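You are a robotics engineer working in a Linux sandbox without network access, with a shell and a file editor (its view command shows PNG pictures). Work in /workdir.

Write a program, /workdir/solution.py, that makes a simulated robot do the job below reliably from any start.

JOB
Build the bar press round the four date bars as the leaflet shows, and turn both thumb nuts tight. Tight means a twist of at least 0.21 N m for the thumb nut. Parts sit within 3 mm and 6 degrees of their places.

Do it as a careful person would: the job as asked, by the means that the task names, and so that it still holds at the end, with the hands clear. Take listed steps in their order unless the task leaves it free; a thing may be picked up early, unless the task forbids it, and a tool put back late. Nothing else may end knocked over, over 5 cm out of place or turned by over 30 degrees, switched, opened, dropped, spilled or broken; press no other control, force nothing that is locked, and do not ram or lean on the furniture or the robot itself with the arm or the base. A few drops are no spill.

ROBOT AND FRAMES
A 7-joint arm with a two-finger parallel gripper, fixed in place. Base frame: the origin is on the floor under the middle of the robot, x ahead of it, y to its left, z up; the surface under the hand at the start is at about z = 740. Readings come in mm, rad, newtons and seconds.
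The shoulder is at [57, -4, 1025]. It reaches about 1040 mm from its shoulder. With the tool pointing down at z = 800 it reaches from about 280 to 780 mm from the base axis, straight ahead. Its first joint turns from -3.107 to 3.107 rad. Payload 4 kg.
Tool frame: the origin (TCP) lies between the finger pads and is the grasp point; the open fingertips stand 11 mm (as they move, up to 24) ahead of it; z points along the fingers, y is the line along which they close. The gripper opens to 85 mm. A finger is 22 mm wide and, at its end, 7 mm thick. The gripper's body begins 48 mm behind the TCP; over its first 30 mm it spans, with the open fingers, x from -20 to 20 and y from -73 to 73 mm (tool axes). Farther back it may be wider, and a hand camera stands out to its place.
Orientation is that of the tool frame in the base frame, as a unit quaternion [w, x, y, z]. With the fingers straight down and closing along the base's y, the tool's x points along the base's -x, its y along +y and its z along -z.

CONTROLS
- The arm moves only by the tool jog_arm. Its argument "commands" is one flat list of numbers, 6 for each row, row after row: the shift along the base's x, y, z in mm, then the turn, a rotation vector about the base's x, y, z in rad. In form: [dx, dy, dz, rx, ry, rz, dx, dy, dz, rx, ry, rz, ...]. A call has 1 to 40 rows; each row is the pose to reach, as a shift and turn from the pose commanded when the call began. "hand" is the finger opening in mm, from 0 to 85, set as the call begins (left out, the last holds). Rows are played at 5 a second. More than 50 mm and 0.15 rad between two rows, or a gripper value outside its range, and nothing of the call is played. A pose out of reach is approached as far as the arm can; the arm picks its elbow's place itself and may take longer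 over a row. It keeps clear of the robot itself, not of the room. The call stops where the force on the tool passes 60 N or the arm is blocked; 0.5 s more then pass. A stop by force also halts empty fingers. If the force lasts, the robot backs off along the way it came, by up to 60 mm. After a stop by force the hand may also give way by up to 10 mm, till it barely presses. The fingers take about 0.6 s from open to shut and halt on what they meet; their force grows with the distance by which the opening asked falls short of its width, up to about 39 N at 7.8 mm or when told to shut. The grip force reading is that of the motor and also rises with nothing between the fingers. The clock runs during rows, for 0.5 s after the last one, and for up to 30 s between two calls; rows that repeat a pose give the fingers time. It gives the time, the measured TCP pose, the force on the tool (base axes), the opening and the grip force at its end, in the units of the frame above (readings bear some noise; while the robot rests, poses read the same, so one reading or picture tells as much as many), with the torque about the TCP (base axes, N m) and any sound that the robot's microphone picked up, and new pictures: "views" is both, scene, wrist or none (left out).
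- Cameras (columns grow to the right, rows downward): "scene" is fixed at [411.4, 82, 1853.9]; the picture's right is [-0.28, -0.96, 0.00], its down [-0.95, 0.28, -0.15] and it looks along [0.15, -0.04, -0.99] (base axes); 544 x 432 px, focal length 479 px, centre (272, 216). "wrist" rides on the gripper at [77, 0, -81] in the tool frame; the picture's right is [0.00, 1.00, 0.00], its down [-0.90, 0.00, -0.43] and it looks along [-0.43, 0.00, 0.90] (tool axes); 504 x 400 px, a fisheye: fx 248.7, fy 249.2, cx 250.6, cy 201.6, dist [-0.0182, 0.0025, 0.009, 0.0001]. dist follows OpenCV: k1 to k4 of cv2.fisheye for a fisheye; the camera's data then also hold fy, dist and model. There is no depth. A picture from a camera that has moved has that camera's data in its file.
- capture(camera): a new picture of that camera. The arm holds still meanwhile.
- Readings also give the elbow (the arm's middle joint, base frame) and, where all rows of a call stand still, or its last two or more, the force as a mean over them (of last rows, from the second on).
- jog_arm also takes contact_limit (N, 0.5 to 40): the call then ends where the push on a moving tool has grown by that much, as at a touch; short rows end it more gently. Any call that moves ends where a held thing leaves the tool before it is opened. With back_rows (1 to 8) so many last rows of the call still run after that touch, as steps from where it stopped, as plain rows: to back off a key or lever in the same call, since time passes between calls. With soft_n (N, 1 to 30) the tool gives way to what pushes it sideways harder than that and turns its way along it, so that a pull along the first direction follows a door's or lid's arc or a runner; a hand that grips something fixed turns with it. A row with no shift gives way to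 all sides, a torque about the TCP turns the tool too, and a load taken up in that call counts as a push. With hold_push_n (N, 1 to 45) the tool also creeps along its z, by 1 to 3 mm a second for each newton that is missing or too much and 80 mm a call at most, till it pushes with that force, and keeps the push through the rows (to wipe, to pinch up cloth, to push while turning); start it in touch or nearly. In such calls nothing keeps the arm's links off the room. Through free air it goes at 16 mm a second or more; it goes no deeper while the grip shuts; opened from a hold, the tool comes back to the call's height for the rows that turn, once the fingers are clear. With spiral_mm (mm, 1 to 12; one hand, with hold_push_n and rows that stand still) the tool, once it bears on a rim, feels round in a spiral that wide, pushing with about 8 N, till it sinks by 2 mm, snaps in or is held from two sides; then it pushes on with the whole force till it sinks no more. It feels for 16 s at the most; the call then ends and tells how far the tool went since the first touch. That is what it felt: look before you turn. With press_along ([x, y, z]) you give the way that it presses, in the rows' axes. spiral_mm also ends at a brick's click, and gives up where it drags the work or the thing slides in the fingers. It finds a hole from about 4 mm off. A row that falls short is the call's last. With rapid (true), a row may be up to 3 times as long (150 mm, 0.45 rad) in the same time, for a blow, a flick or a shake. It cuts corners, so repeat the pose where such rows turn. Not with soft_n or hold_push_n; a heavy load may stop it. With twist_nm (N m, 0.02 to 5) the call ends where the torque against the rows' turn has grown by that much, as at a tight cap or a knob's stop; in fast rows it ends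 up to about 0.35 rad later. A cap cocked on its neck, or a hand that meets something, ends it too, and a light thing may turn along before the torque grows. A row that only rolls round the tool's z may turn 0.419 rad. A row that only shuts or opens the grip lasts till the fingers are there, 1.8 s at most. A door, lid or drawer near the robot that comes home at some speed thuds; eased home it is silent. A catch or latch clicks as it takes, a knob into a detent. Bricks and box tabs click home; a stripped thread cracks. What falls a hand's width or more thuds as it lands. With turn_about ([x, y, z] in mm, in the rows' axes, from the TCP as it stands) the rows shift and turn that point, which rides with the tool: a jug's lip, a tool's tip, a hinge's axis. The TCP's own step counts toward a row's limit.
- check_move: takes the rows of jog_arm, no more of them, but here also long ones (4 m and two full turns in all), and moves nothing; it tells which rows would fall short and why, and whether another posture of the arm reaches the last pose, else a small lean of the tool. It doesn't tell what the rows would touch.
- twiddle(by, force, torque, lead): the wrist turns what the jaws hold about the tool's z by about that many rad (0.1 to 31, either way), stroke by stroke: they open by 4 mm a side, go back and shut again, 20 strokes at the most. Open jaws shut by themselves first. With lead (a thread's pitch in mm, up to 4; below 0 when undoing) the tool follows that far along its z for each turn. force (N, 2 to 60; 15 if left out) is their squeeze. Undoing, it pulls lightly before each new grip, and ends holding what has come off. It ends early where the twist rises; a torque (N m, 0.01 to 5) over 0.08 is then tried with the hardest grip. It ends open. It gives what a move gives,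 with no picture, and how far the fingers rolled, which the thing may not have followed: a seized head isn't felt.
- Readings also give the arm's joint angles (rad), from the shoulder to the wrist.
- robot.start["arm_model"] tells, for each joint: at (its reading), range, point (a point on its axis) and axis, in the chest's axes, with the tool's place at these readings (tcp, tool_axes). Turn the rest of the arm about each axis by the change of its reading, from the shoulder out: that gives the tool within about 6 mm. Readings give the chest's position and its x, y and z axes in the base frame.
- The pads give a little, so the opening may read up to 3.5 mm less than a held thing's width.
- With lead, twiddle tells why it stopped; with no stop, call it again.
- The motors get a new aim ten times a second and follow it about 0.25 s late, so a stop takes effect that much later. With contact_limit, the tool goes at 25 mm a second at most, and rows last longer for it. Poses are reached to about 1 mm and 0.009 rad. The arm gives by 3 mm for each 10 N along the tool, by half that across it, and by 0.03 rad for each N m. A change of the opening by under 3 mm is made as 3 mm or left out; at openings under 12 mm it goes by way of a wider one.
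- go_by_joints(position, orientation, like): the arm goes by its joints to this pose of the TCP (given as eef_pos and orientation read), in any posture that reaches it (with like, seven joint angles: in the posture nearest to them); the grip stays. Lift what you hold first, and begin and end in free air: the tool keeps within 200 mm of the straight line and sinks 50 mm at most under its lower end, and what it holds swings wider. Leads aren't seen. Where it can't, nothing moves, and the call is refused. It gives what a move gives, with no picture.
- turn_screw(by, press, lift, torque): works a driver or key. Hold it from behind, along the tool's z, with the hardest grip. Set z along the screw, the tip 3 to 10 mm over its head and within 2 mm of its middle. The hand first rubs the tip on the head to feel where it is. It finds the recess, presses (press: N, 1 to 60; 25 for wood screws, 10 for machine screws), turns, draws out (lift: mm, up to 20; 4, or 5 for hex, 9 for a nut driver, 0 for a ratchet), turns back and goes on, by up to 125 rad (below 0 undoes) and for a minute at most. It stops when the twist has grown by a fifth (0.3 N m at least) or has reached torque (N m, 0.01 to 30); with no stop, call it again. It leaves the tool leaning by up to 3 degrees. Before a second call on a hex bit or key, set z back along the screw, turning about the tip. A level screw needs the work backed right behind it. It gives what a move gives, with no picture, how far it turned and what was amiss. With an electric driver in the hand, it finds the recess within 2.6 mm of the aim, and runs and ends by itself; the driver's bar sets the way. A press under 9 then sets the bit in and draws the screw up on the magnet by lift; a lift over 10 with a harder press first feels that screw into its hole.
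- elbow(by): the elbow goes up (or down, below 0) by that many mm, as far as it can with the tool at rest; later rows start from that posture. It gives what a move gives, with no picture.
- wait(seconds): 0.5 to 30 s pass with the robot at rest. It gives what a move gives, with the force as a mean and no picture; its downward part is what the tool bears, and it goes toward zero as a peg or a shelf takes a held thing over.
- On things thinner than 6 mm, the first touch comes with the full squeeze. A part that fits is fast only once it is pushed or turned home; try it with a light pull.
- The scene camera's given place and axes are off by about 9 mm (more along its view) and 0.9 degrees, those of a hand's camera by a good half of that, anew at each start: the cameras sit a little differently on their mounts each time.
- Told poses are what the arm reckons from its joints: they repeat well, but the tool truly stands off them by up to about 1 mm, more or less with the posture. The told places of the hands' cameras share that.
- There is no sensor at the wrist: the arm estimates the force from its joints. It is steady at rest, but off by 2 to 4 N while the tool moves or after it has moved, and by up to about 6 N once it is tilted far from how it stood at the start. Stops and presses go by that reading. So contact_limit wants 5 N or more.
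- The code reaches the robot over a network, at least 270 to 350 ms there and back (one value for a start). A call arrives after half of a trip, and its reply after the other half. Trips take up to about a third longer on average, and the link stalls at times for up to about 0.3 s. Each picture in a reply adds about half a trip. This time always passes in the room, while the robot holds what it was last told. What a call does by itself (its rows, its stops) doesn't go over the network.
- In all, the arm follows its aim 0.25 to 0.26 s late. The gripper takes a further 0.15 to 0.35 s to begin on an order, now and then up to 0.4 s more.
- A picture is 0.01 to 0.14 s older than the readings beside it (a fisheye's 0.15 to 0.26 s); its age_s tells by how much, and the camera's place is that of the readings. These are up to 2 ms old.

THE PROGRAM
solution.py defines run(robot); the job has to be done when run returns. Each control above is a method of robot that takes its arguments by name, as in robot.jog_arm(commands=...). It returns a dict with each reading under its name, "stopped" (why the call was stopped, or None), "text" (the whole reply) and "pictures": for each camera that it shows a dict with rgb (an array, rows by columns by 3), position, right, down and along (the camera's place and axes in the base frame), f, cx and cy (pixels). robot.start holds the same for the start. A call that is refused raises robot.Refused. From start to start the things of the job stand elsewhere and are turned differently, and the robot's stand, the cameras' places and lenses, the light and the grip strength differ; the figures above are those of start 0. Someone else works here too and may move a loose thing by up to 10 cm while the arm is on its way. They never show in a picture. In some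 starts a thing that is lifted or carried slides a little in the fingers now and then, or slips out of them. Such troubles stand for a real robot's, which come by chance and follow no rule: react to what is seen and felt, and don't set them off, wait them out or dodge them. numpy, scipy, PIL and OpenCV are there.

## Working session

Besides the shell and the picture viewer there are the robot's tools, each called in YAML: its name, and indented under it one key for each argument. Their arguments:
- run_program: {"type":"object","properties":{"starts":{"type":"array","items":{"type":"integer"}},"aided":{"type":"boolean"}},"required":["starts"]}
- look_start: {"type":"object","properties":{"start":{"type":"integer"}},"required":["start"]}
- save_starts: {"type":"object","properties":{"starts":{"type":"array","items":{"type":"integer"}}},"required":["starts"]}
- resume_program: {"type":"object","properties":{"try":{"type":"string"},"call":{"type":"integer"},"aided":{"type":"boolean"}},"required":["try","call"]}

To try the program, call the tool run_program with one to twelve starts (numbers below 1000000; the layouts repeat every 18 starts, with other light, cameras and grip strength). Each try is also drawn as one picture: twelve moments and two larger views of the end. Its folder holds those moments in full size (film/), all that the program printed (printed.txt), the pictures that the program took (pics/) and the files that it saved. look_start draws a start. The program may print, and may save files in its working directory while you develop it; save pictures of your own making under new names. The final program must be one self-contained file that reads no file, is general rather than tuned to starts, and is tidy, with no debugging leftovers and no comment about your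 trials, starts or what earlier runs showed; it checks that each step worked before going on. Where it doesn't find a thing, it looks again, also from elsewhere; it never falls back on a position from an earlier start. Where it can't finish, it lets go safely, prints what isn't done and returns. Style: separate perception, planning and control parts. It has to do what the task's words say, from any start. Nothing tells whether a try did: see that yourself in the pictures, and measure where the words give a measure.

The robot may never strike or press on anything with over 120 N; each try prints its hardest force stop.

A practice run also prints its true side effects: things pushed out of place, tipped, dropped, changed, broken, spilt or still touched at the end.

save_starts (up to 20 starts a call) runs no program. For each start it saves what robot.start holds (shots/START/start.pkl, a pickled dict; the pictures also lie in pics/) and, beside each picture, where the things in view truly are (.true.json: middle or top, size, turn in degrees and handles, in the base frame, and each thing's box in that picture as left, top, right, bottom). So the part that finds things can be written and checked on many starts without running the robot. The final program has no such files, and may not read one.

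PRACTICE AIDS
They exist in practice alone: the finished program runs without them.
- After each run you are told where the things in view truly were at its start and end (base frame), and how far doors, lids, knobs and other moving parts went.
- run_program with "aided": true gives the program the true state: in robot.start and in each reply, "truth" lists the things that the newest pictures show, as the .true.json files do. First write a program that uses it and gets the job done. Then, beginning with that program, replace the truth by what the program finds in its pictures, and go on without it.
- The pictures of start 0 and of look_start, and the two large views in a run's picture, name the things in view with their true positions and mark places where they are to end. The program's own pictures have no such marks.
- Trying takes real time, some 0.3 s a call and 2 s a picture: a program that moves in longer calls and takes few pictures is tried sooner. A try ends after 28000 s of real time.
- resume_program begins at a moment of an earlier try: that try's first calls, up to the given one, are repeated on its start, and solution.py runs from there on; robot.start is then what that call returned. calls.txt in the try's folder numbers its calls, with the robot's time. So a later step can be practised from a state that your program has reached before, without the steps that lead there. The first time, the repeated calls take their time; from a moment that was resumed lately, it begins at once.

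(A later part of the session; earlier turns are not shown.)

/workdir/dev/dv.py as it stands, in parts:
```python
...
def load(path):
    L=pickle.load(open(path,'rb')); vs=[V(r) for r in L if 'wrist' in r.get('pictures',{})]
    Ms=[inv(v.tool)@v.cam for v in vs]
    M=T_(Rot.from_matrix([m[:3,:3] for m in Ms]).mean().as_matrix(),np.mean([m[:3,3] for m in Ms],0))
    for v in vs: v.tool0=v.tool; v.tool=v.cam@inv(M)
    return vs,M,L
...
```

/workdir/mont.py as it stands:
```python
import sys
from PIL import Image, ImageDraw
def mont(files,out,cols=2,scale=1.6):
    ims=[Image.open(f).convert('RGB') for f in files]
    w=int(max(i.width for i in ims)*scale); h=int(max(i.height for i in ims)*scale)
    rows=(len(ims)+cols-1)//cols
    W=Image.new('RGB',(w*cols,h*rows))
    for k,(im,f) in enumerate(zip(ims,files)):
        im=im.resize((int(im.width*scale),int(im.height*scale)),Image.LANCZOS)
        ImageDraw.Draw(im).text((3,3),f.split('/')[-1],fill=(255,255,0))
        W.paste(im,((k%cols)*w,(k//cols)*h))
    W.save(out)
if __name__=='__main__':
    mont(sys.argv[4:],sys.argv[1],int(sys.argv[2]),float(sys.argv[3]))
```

View /workdir/start0/pics/000_scene.png

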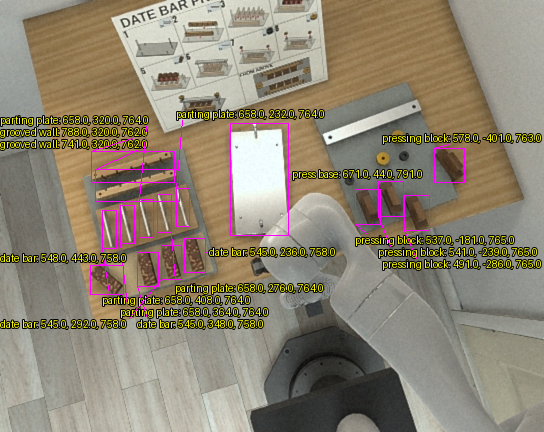

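View /workdir/start0/pics/000_wrist.png

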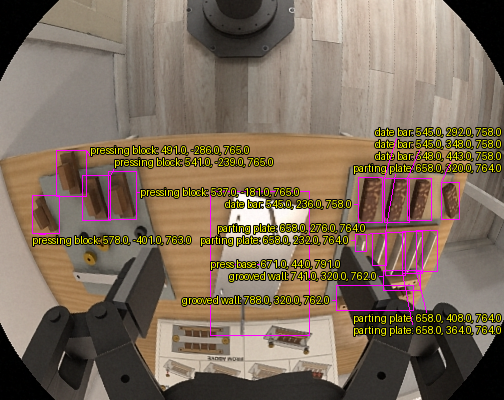

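```bash
cd /workdir; ls runs/007_start3 runs/007_start3/pics runs/005_start3/pics; cat shots/3/pics/*scene*.true.json | head -c 5000; python3 -c "
import pickle
s=pickle.load(open('shots/3/start.pkl','rb'))
for k,v in s.items():
    if k!='pictures': print(k,v)
for k,v in s['pictures'].items(): print(k,{a:b for a,b in v.items() if a!='rgb'})
"
```

```text
runs/005_start3/pics:
000_scene.json
000_scene.png
000_wrist.json
000_wrist.png
005_wrist.json
005_wrist.png
007_wrist.json
007_wrist.png
008_wrist.json
008_wrist.png
010_wrist.json
010_wrist.png
011_wrist.json
011_wrist.png
013_wrist.json
013_wrist.png
014_wrist.json
014_wrist.png
016_wrist.json
016_wrist.png
017_wrist.json
017_wrist.png
019_wrist.json
019_wrist.png
020_wrist.json
020_wrist.png
022_wrist.json
022_wrist.png
023_wrist.json
023_wrist.png
028_wrist.json
028_wrist.png
032_wrist.json
032_wrist.png
038_wrist.json
038_wrist.png
042_wrist.json
042_wrist.png
048_wrist.json
048_wrist.png
049_wrist.json
049_wrist.png
050_wrist.json
050_wrist.png
052_wrist.json
052_wrist.png
053_wrist.json
053_wrist.png
055_wrist.json
055_wrist.png
056_wrist.json
056_wrist.png
057_wrist.json
057_wrist.png
059_wrist.json
059_wrist.png
060_wrist.json
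060_wrist.png
062_wrist.json
062_wrist.png
063_wrist.json
063_wrist.png
067_wrist.json
067_wrist.png
068_wrist.json
068_wrist.png
071_wrist.json
071_wrist.png
073_wrist.json
073_wrist.png
074_wrist.json
074_wrist.png
075_wrist.json
075_wrist.png
077_wrist.json
077_wrist.png
079_wrist.json
079_wrist.png
081_wrist.json
081_wrist.png
082_wrist.json
082_wrist.png
083_wrist.json
083_wrist.png
084_wrist.json
084_wrist.png
088_wrist.json
088_wrist.png
089_wrist.json
089_wrist.png
090_wrist.json
090_wrist.png
092_wrist.json
092_wrist.png
093_wrist.json
093_wrist.png

runs/007_start3:
calls.txt
film
film.png
log.pkl
pics
printed.txt
solution.py

runs/007_start3/pics:
135_wrist.json
135_wrist.png
139_wrist.json
139_wrist.png
141_wrist.json
141_wrist.png
145_wrist.json
145_wrist.png
147_wrist.json
147_wrist.png
151_wrist.json
151_wrist.png
153_wrist.json
153_wrist.png
157_wrist.json
157_wrist.png
161_wrist.json
161_wrist.png
164_wrist.json
164_wrist.png
166_wrist.json
166_wrist.png
170_wrist.json
170_wrist.png
172_wrist.json
172_wrist.png
176_wrist.json
176_wrist.png
178_wrist.json
178_wrist.png
181_wrist.json
181_wrist.png
184_wrist.json
184_wrist.png
187_wrist.json
187_wrist.png
189_wrist.json
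189_wrist.png
193_wrist.json
193_wrist.png
197_wrist.json
197_wrist.png
200_wrist.json
200_wrist.png
202_wrist.json
202_wrist.png
206_wrist.json
206_wrist.png
210_wrist.json
210_wrist.png
211_scene.json
211_scene.png
211_wrist.json
211_wrist.png
217_wrist.json
217_wrist.png
219_wrist.json
219_wrist.png
223_wrist.json
223_wrist.png
224_scene.json
224_scene.png
224_wrist.json
224_wrist.png
{"time_s": 0.0, "things": [{"name": "press base", "centre": [471.0, 87.0, 791.0], "size": [250.0, 125.0, 102.0], "yaw": -54.0, "tilt": 0, "foot_top_z": [740.0, 842.0], "box": [173, 196, 312, 276]}, {"name": "grooved wall", "centre": [598.0, 350.0, 762.0], "size": [190.0, 16.0, 28.0], "yaw": -94.0, "tilt": 0, "foot_top_z": [748.0, 776.0], "box": [124, 99, 199, 150]}, {"name": "grooved wall", "centre": [638.0, 370.0, 762.0], "size": [190.0, 16.0, 28.0], "yaw": 90.0, "tilt": 0, "foot_top_z": [748.0, 776.0], "box": [121, 78, 201, 128]}, {"name": "parting plate", "centre": [508.0, 458.0, 764.0], "size": [4.0, 88.0, 32.0], "yaw": -90.0, "tilt": 0, "foot_top_z": [748.0, 780.0], "box": [71, 114, 100, 155]}, {"name": "parting plate", "centre": [508.0, 414.0, 764.0], "size": [4.0, 88.0, 32.0], "yaw": -90.0, "tilt": 0, "foot_top_z": [748.0, 780.0], "box": [90, 124, 119, 164]}, {"name": "parting plate", "centre": [508.0, 370.0, 764.0], "size": [4.0, 88.0, 32.0], "yaw": -90.0, "tilt": 0, "foot_top_z": [748.0, 780.0], "box": [109, 136, 134, 173]}, {"name": "parting plate", "centre": [508.0, 326.0, 764.0], "size": [4.0, 88.0, 32.0], "yaw": -90.0, "tilt": 0, "foot_top_z": [748.0, 780.0], "box": [128, 141, 156, 183]}, {"name": "parting plate", "centre": [508.0, 282.0, 764.0], "size": [4.0, 88.0, 32.0], "yaw": -90.0, "tilt": 0, "foot_top_z": [748.0, 780.0], "box": [148, 150, 175, 193]}, {"name": "date bar",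 "centre": [406.0, 436.0, 758.0], "size": [27.0, 75.0, 20.0], "yaw": 97.0, "tilt": 0, "foot_top_z": [748.0, 768.0], "box": [51, 162, 83, 200]}, {"name": "pressing block", "centre": [394.0, -164.0, 765.0], "size": [29.0, 78.0, 34.0], "yaw": -86.0, "tilt": 0, "foot_top_z": [748.0, 782.0], "box": [329, 309, 360, 356]}, {"name": "date bar", "centre": [437.0, 517.0, 750.0], "size": [27.0, 75.0, 20.0], "yaw": 89.0, "tilt": 0, "foot_top_z": [740.0, 760.0], "box": [29, 143, 57, 173]}, {"name": "pressing block", "centre": [361.0, -230.0, 765.0], "size": [29.0, 78.0, 34.0], "yaw": 108.0, "tilt": 0, "foot_top_z": [748.0, 782.0], "box": [359, 343, 381, 391]}, {"name": "date bar", "centre": [395.0, 342.0, 758.0], "size": [27.0, 75.0, 20.0], "yaw": -90.0, "tilt": 0, "foot_top_z": [748.0, 768.0], "box": [101, 188, 122, 210]}, {"name": "pressing block", "centre": [402.0, -280.0, 765.0], "size": [29.0, 78.0, 34.0], "yaw": -86.0, "tilt": 0, "foot_top_z": [748.0, 782.0], "box": [391, 335, 422, 383]}, {"name": "date bar", "centre": [395.0, 286.0, 758.0], "size": [27.0, 75.0, 20.0], "yaw": -90.0, "tilt": 0, "foot_top_z": [748.0, 768.0], "box": [120, 200, 146, 241]}, {"name": "pressing block", "centre": [406.0, -338.0, 765.0], "size": [29.0, 78.0, 34.0], "yaw": -86.0, "tilt": 0, "foot_top_z": [748.0, 782.0], "box": [423, 348, 454, 398]}]}stopped None
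text time_s: 0.0
eef_pos: [441.0, 259.1, 1074.7]
orientation: [0.0, 0.0, 1.0, 0.0]
force: [0.0, 0.0, 0.0]
torque: [0.0, 0.0, 0.0]
finger_gap: 85.2
finger_force: 0.0
joint angles: [0.405, 0.379, -0.293, 1.312, 0.106, 1.466, 2.452]
elbow: [204.0, 55.0, 1415.9]
chest position: [0.2, -0.1, 1024.8]
chest axes: [[1.0, 0.0, 0.0], [0.0, 1.0, 0.0], [0.0, 0.0, 1.0]]
time_s 0.0
eef_pos [441.0, 259.1, 1074.7]
orientation [0.0, 0.0, 1.0, 0.0]
force [0.0, 0.0, 0.0]
torque [0.0, 0.0, 0.0]
finger_gap 85.2
finger_force 0.0
joint angles [0.405, 0.379, -0.293, 1.312, 0.106, 1.466, 2.452]
elbow [204.0, 55.0, 1415.9]
chest position [0.2, -0.1, 1024.8]
chest axes [[1.0, 0.0, 0.0], [0.0, 1.0, 0.0], [0.0, 0.0, 1.0]]
arm_model {'at': [0.40404, 0.37839, -0.29269, 1.31231, 0.10716, 1.46608, 2.45271], 'range': [[-3.05433, 3.05433], [-2.19911, 2.19911], [-3.05433, 3.05433], [0.03491, 2.53073], [-3.05433, 3.05433], [-2.04204, 2.04204], [-3.05433, 3.05433]], 'point': [[60.0, 0.0, -128.4], [62.1, -4.9, 0.0], [136.1, 19.8, 195.5], [203.6, 55.3, 391.7], [359.7, 191.9, 370.6], [440.9, 258.9, 359.5], [440.8, 259.1, 192.1]], 'axis': [[0.0, 0.0, 1.0], [-0.3932, 0.9195, 0.0], [-0.3397, -0.1453, -0.9293], [-0.6229, 0.775, 0.1066], [-0.7681, -0.6318, 0.1045], [-0.6352, 0.7723, 0.0002], [0.0, -0.0003, 1.0]], 'slides': [False, False, False, False, False, False, False], 'tcp': [440.8, 259.1, 50.0], 'tool_axes': [[-1.0, 0.0006, 0.0], [0.0006, 1.0, 0.0003], [0.0, 0.0003, -1.0]]}
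scene {'position': array([ 175.9, -130.6, 1821.9]), 'right': array([ 0.4493, -0.8934,  0.    ]), 'down': array([-0.8393, -0.4221, -0.3427]), 'along': array([ 0.3062,  0.154 , -0.9394]), 'f': 593.5, 'cx': 272.0, 'cy': 216.0, 'age_s': 0.058}
wrist {'position': array([ 364.2,  258.1, 1156.2]), 'right': array([-1.e-04,  1.e+00,  4.e-04]), 'down': array([ 9.025e-01, -1.000e-04,  4.308e-01]), 'along': array([ 4.308e-01,  4.000e-04, -9.025e-01]), 'f': 248.7, 'cx': 250.6, 'cy': 201.6, 'fy': 249.2, 'dist': array([-0.0182,  0.0025,  0.009 ,  0.0001]), 'model': 'fisheye', 'age_s': 0.17}
```

```bash
cd /workdir; P=runs/007_start3/pics; python3 mont.py tmp/a.png 3 1.3 $P/147_wrist.png $P/153_wrist.png $P/157_wrist.png $P/161_wrist.png $P/164_wrist.png $P/176_wrist.png $P/211_wrist.png $P/217_wrist.png $P/219_wrist.png; P=runs/005_start3/pics; python3 mont.py tmp/b.png 3 1.3 $P/011_wrist.png $P/048_wrist.png $P/052_wrist.png $P/057_wrist.png $P/063_wrist.png $P/068_wrist.png $P/073_wrist.png $P/079_wrist.png $P/084_wrist.png
```

```text
(no output)
```

View /workdir/tmp/a.png

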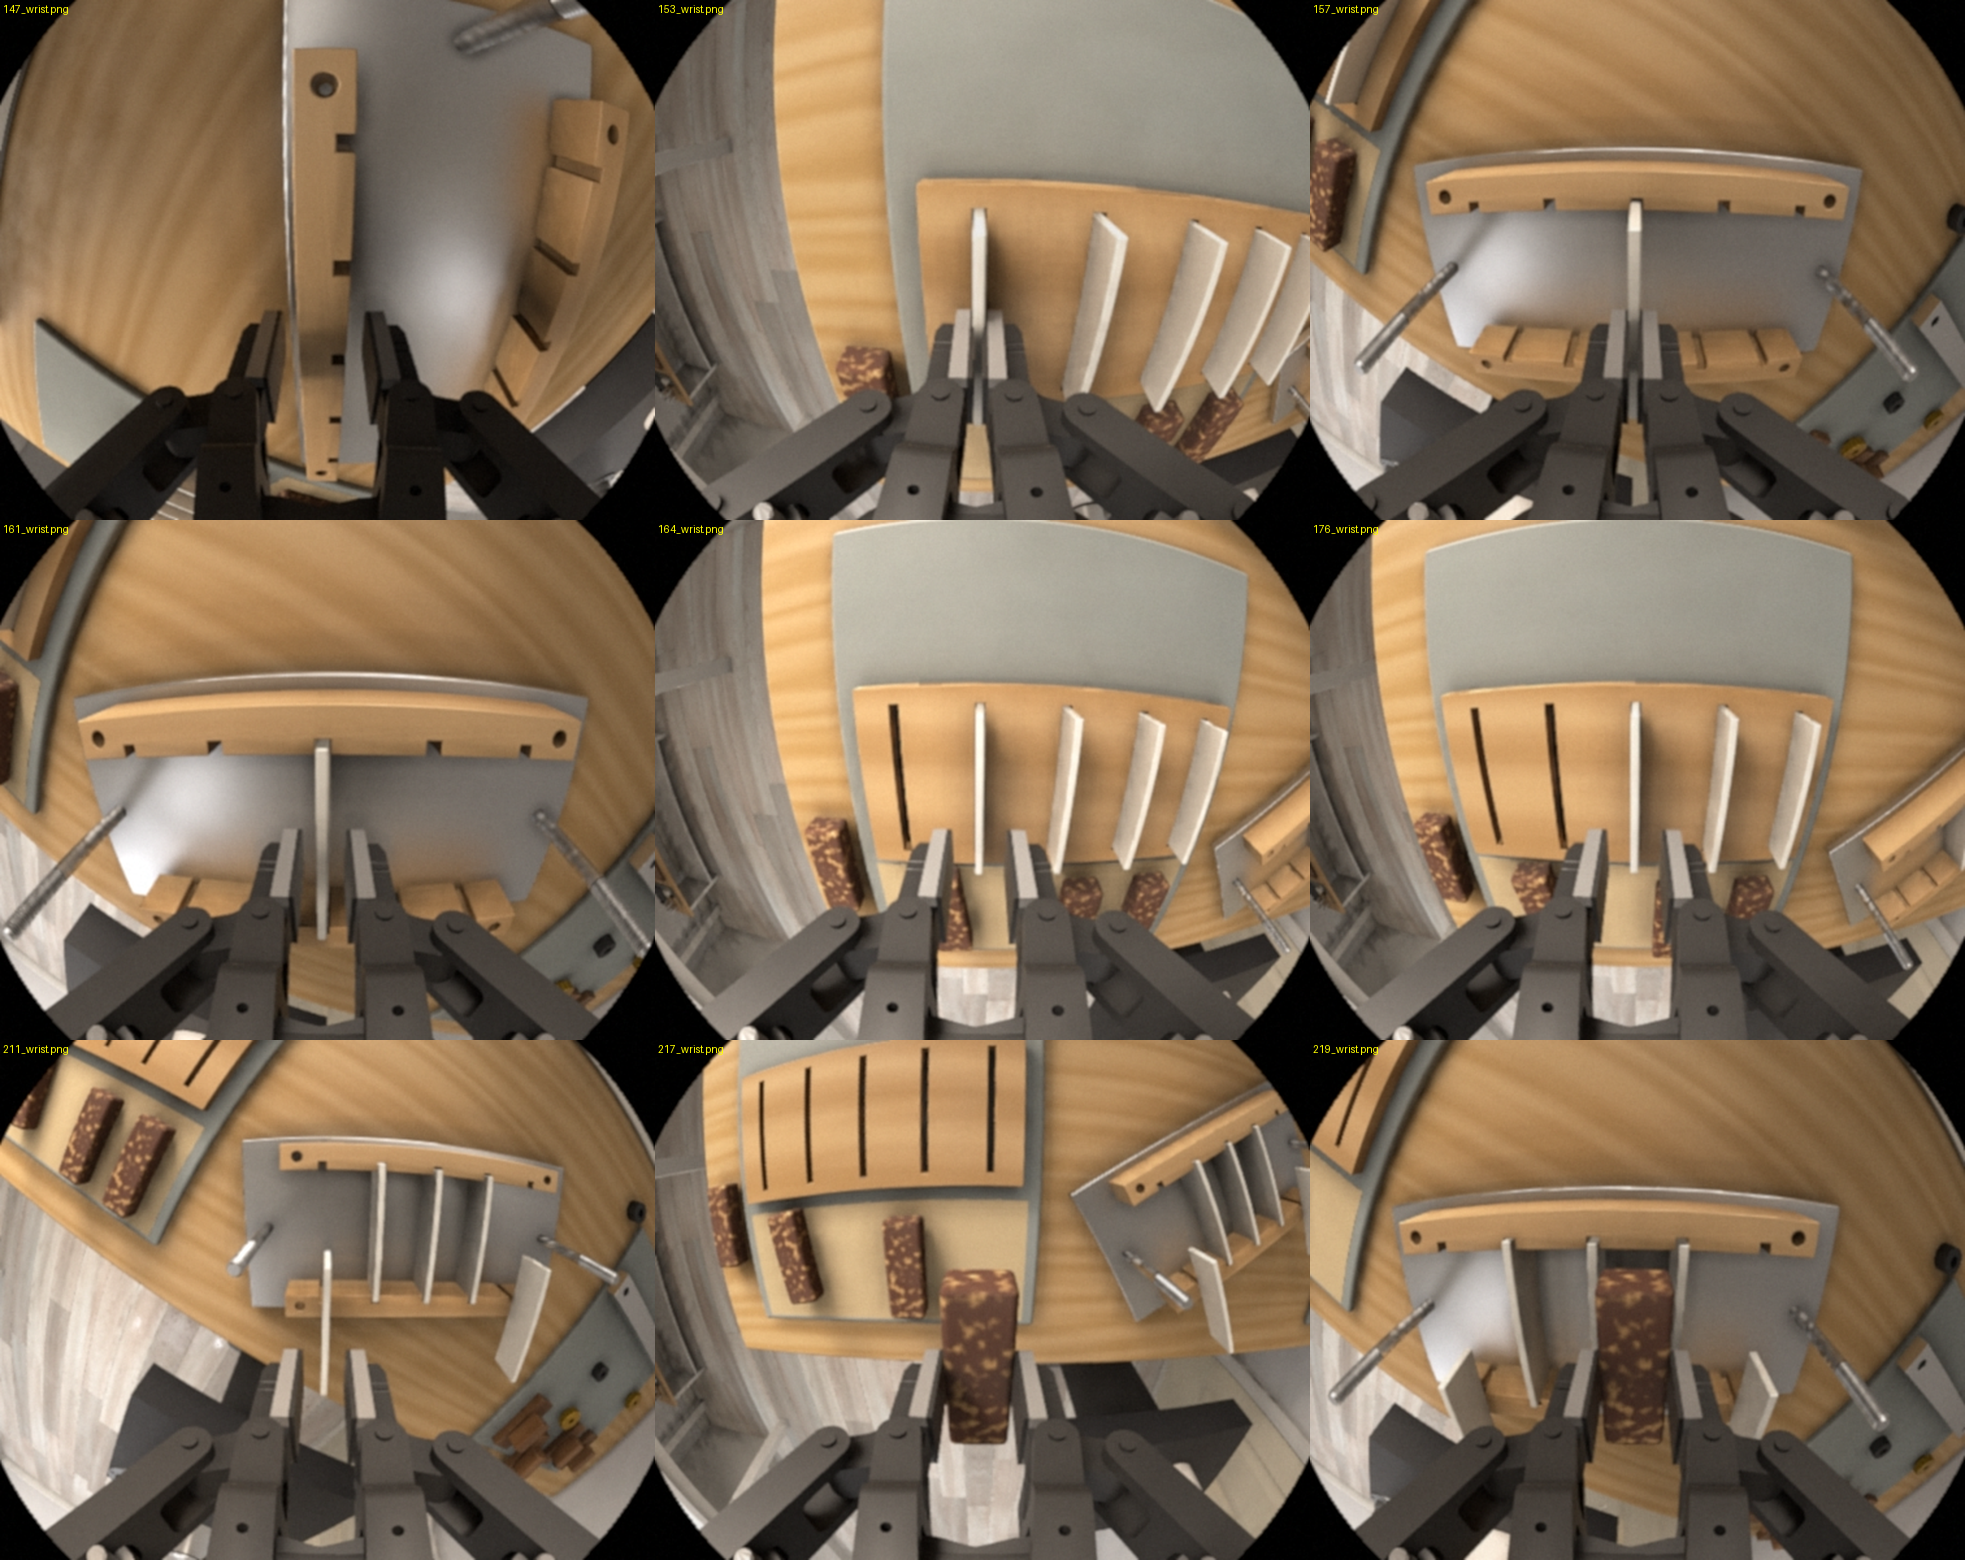

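View /workdir/tmp/b.png

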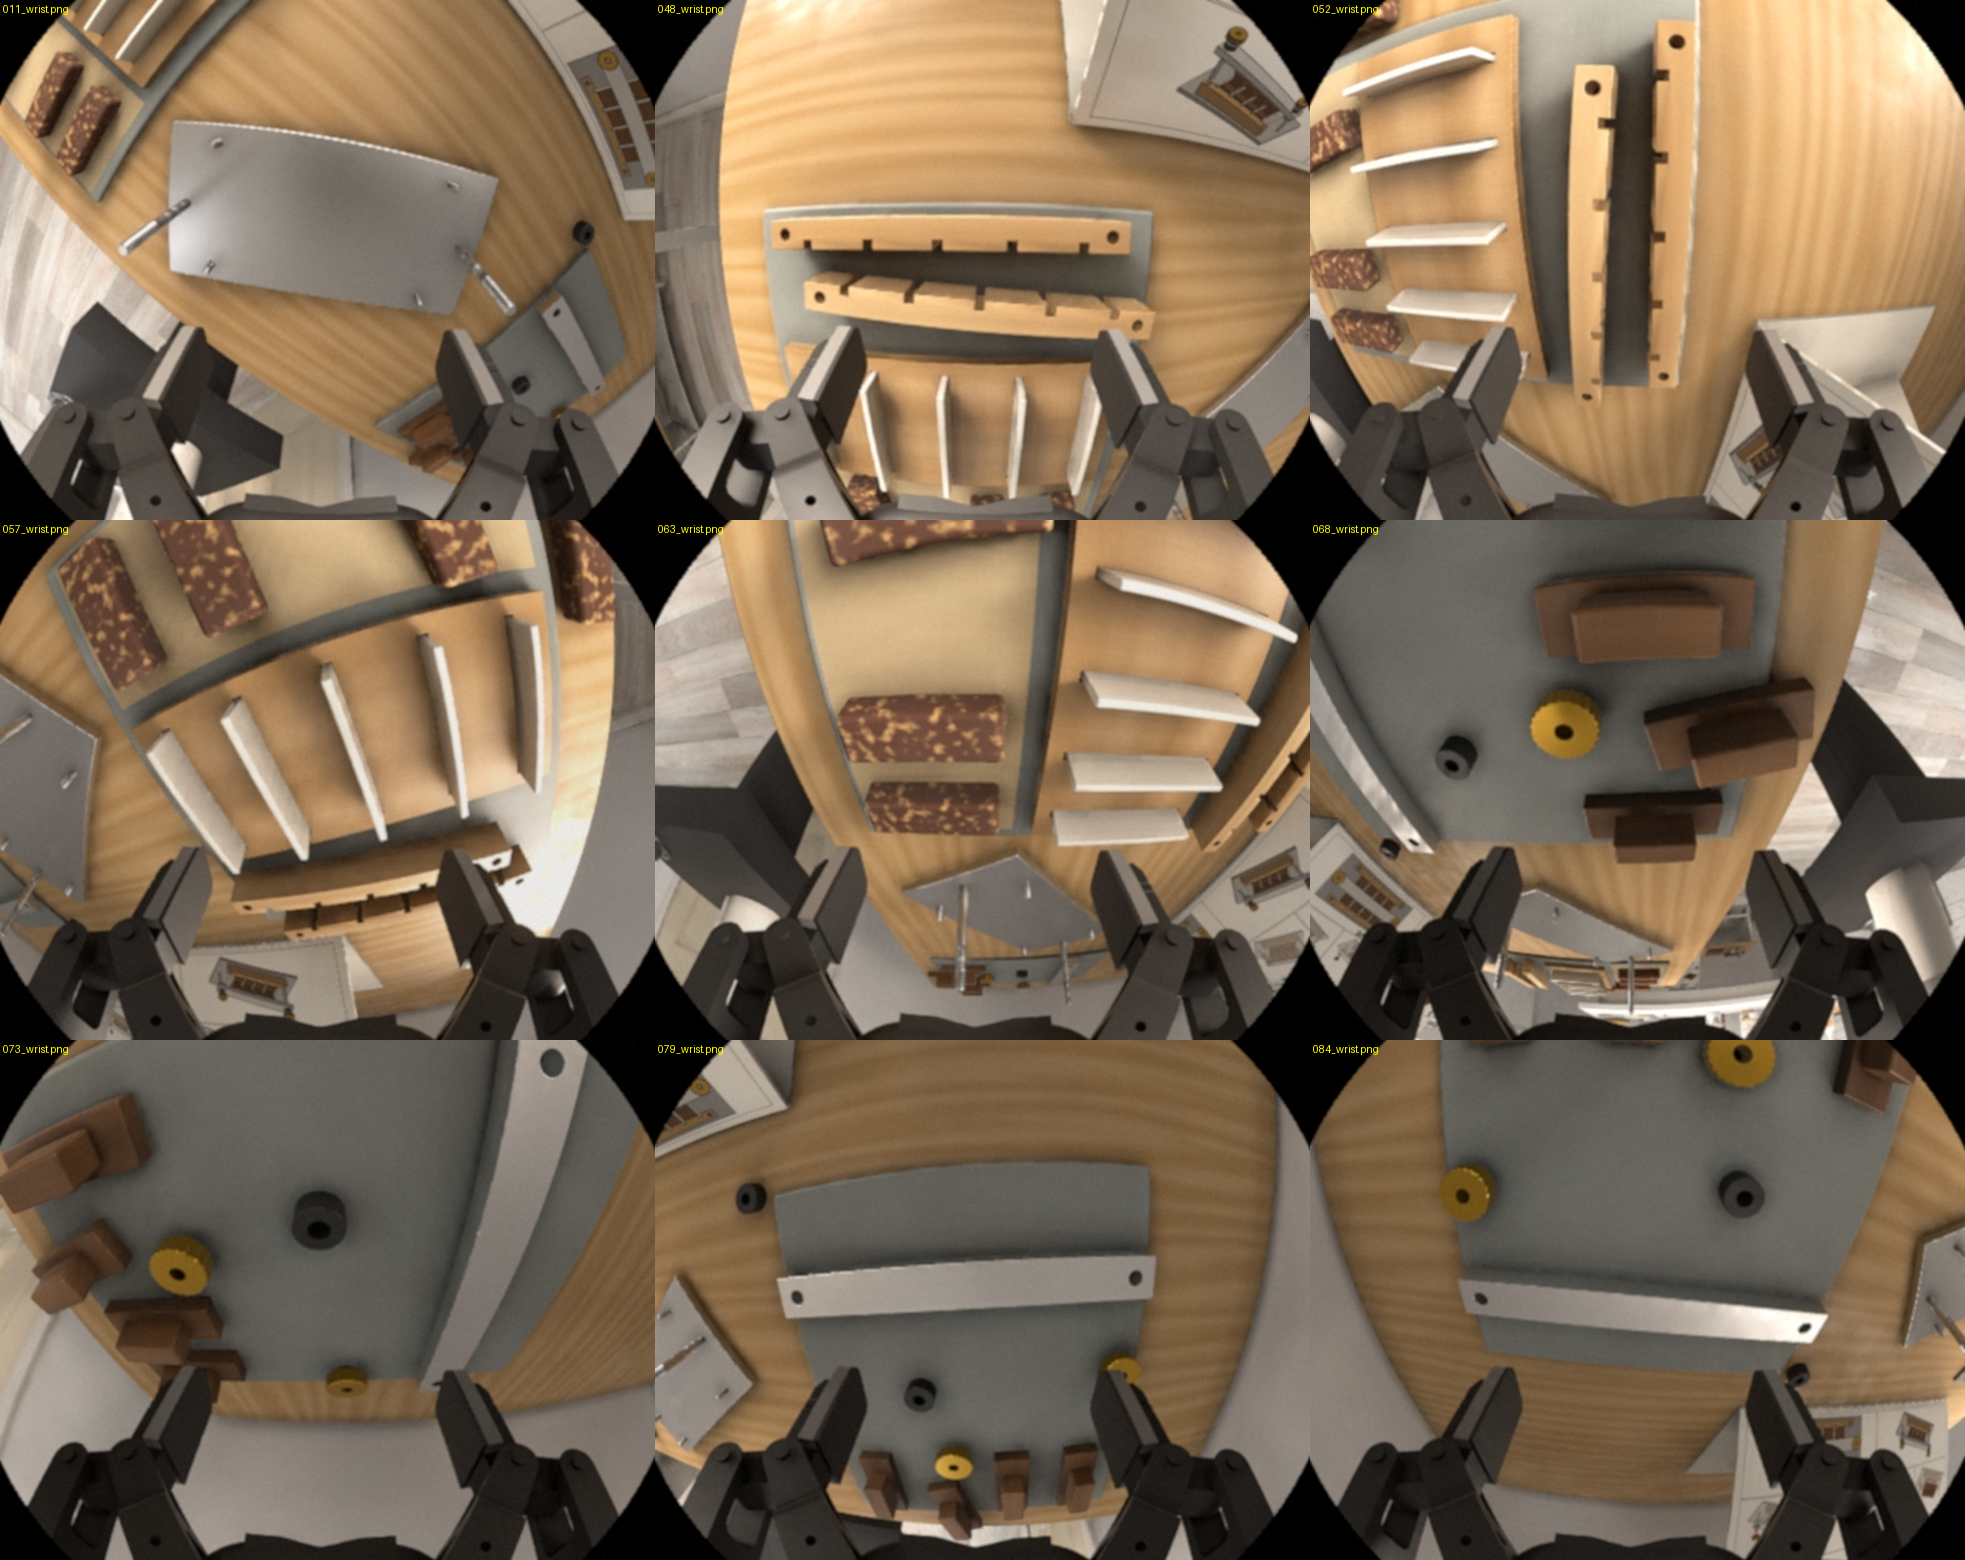

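```bash
cd /workdir; python3 - <<'E'
import pickle,numpy as np,cv2
ims=[]
for s in range(18):
    st=pickle.load(open(f'shots/{s}/start.pkl','rb')); p=st['pictures']['scene']
    xs=np.arange(950,250,-1.6); ys=np.arange(650,-650,-1.6); Y,X=np.meshgrid(ys,xs)
    P=np.stack([X,Y,0*X+755],-1)-p['position']; z=P@p['along']
    u=(P@p['right'])/z*p['f']+p['cx']; v=(P@p['down'])/z*p['f']+p['cy']
    im=cv2.remap(p['rgb'],u.astype('f4'),v.astype('f4'),cv2.INTER_CUBIC)
    cv2.putText(im,str(s),(5,25),0,.9,(255,0,255),2); ims.append(im)
for k in range(2):
    W=np.vstack([np.hstack(ims[9*k+3*r:9*k+3*r+3]) for r in range(3)]); cv2.imwrite(f'tmp/m{k}.png',W[...,::-1])
E
```

```text
(no output)
```

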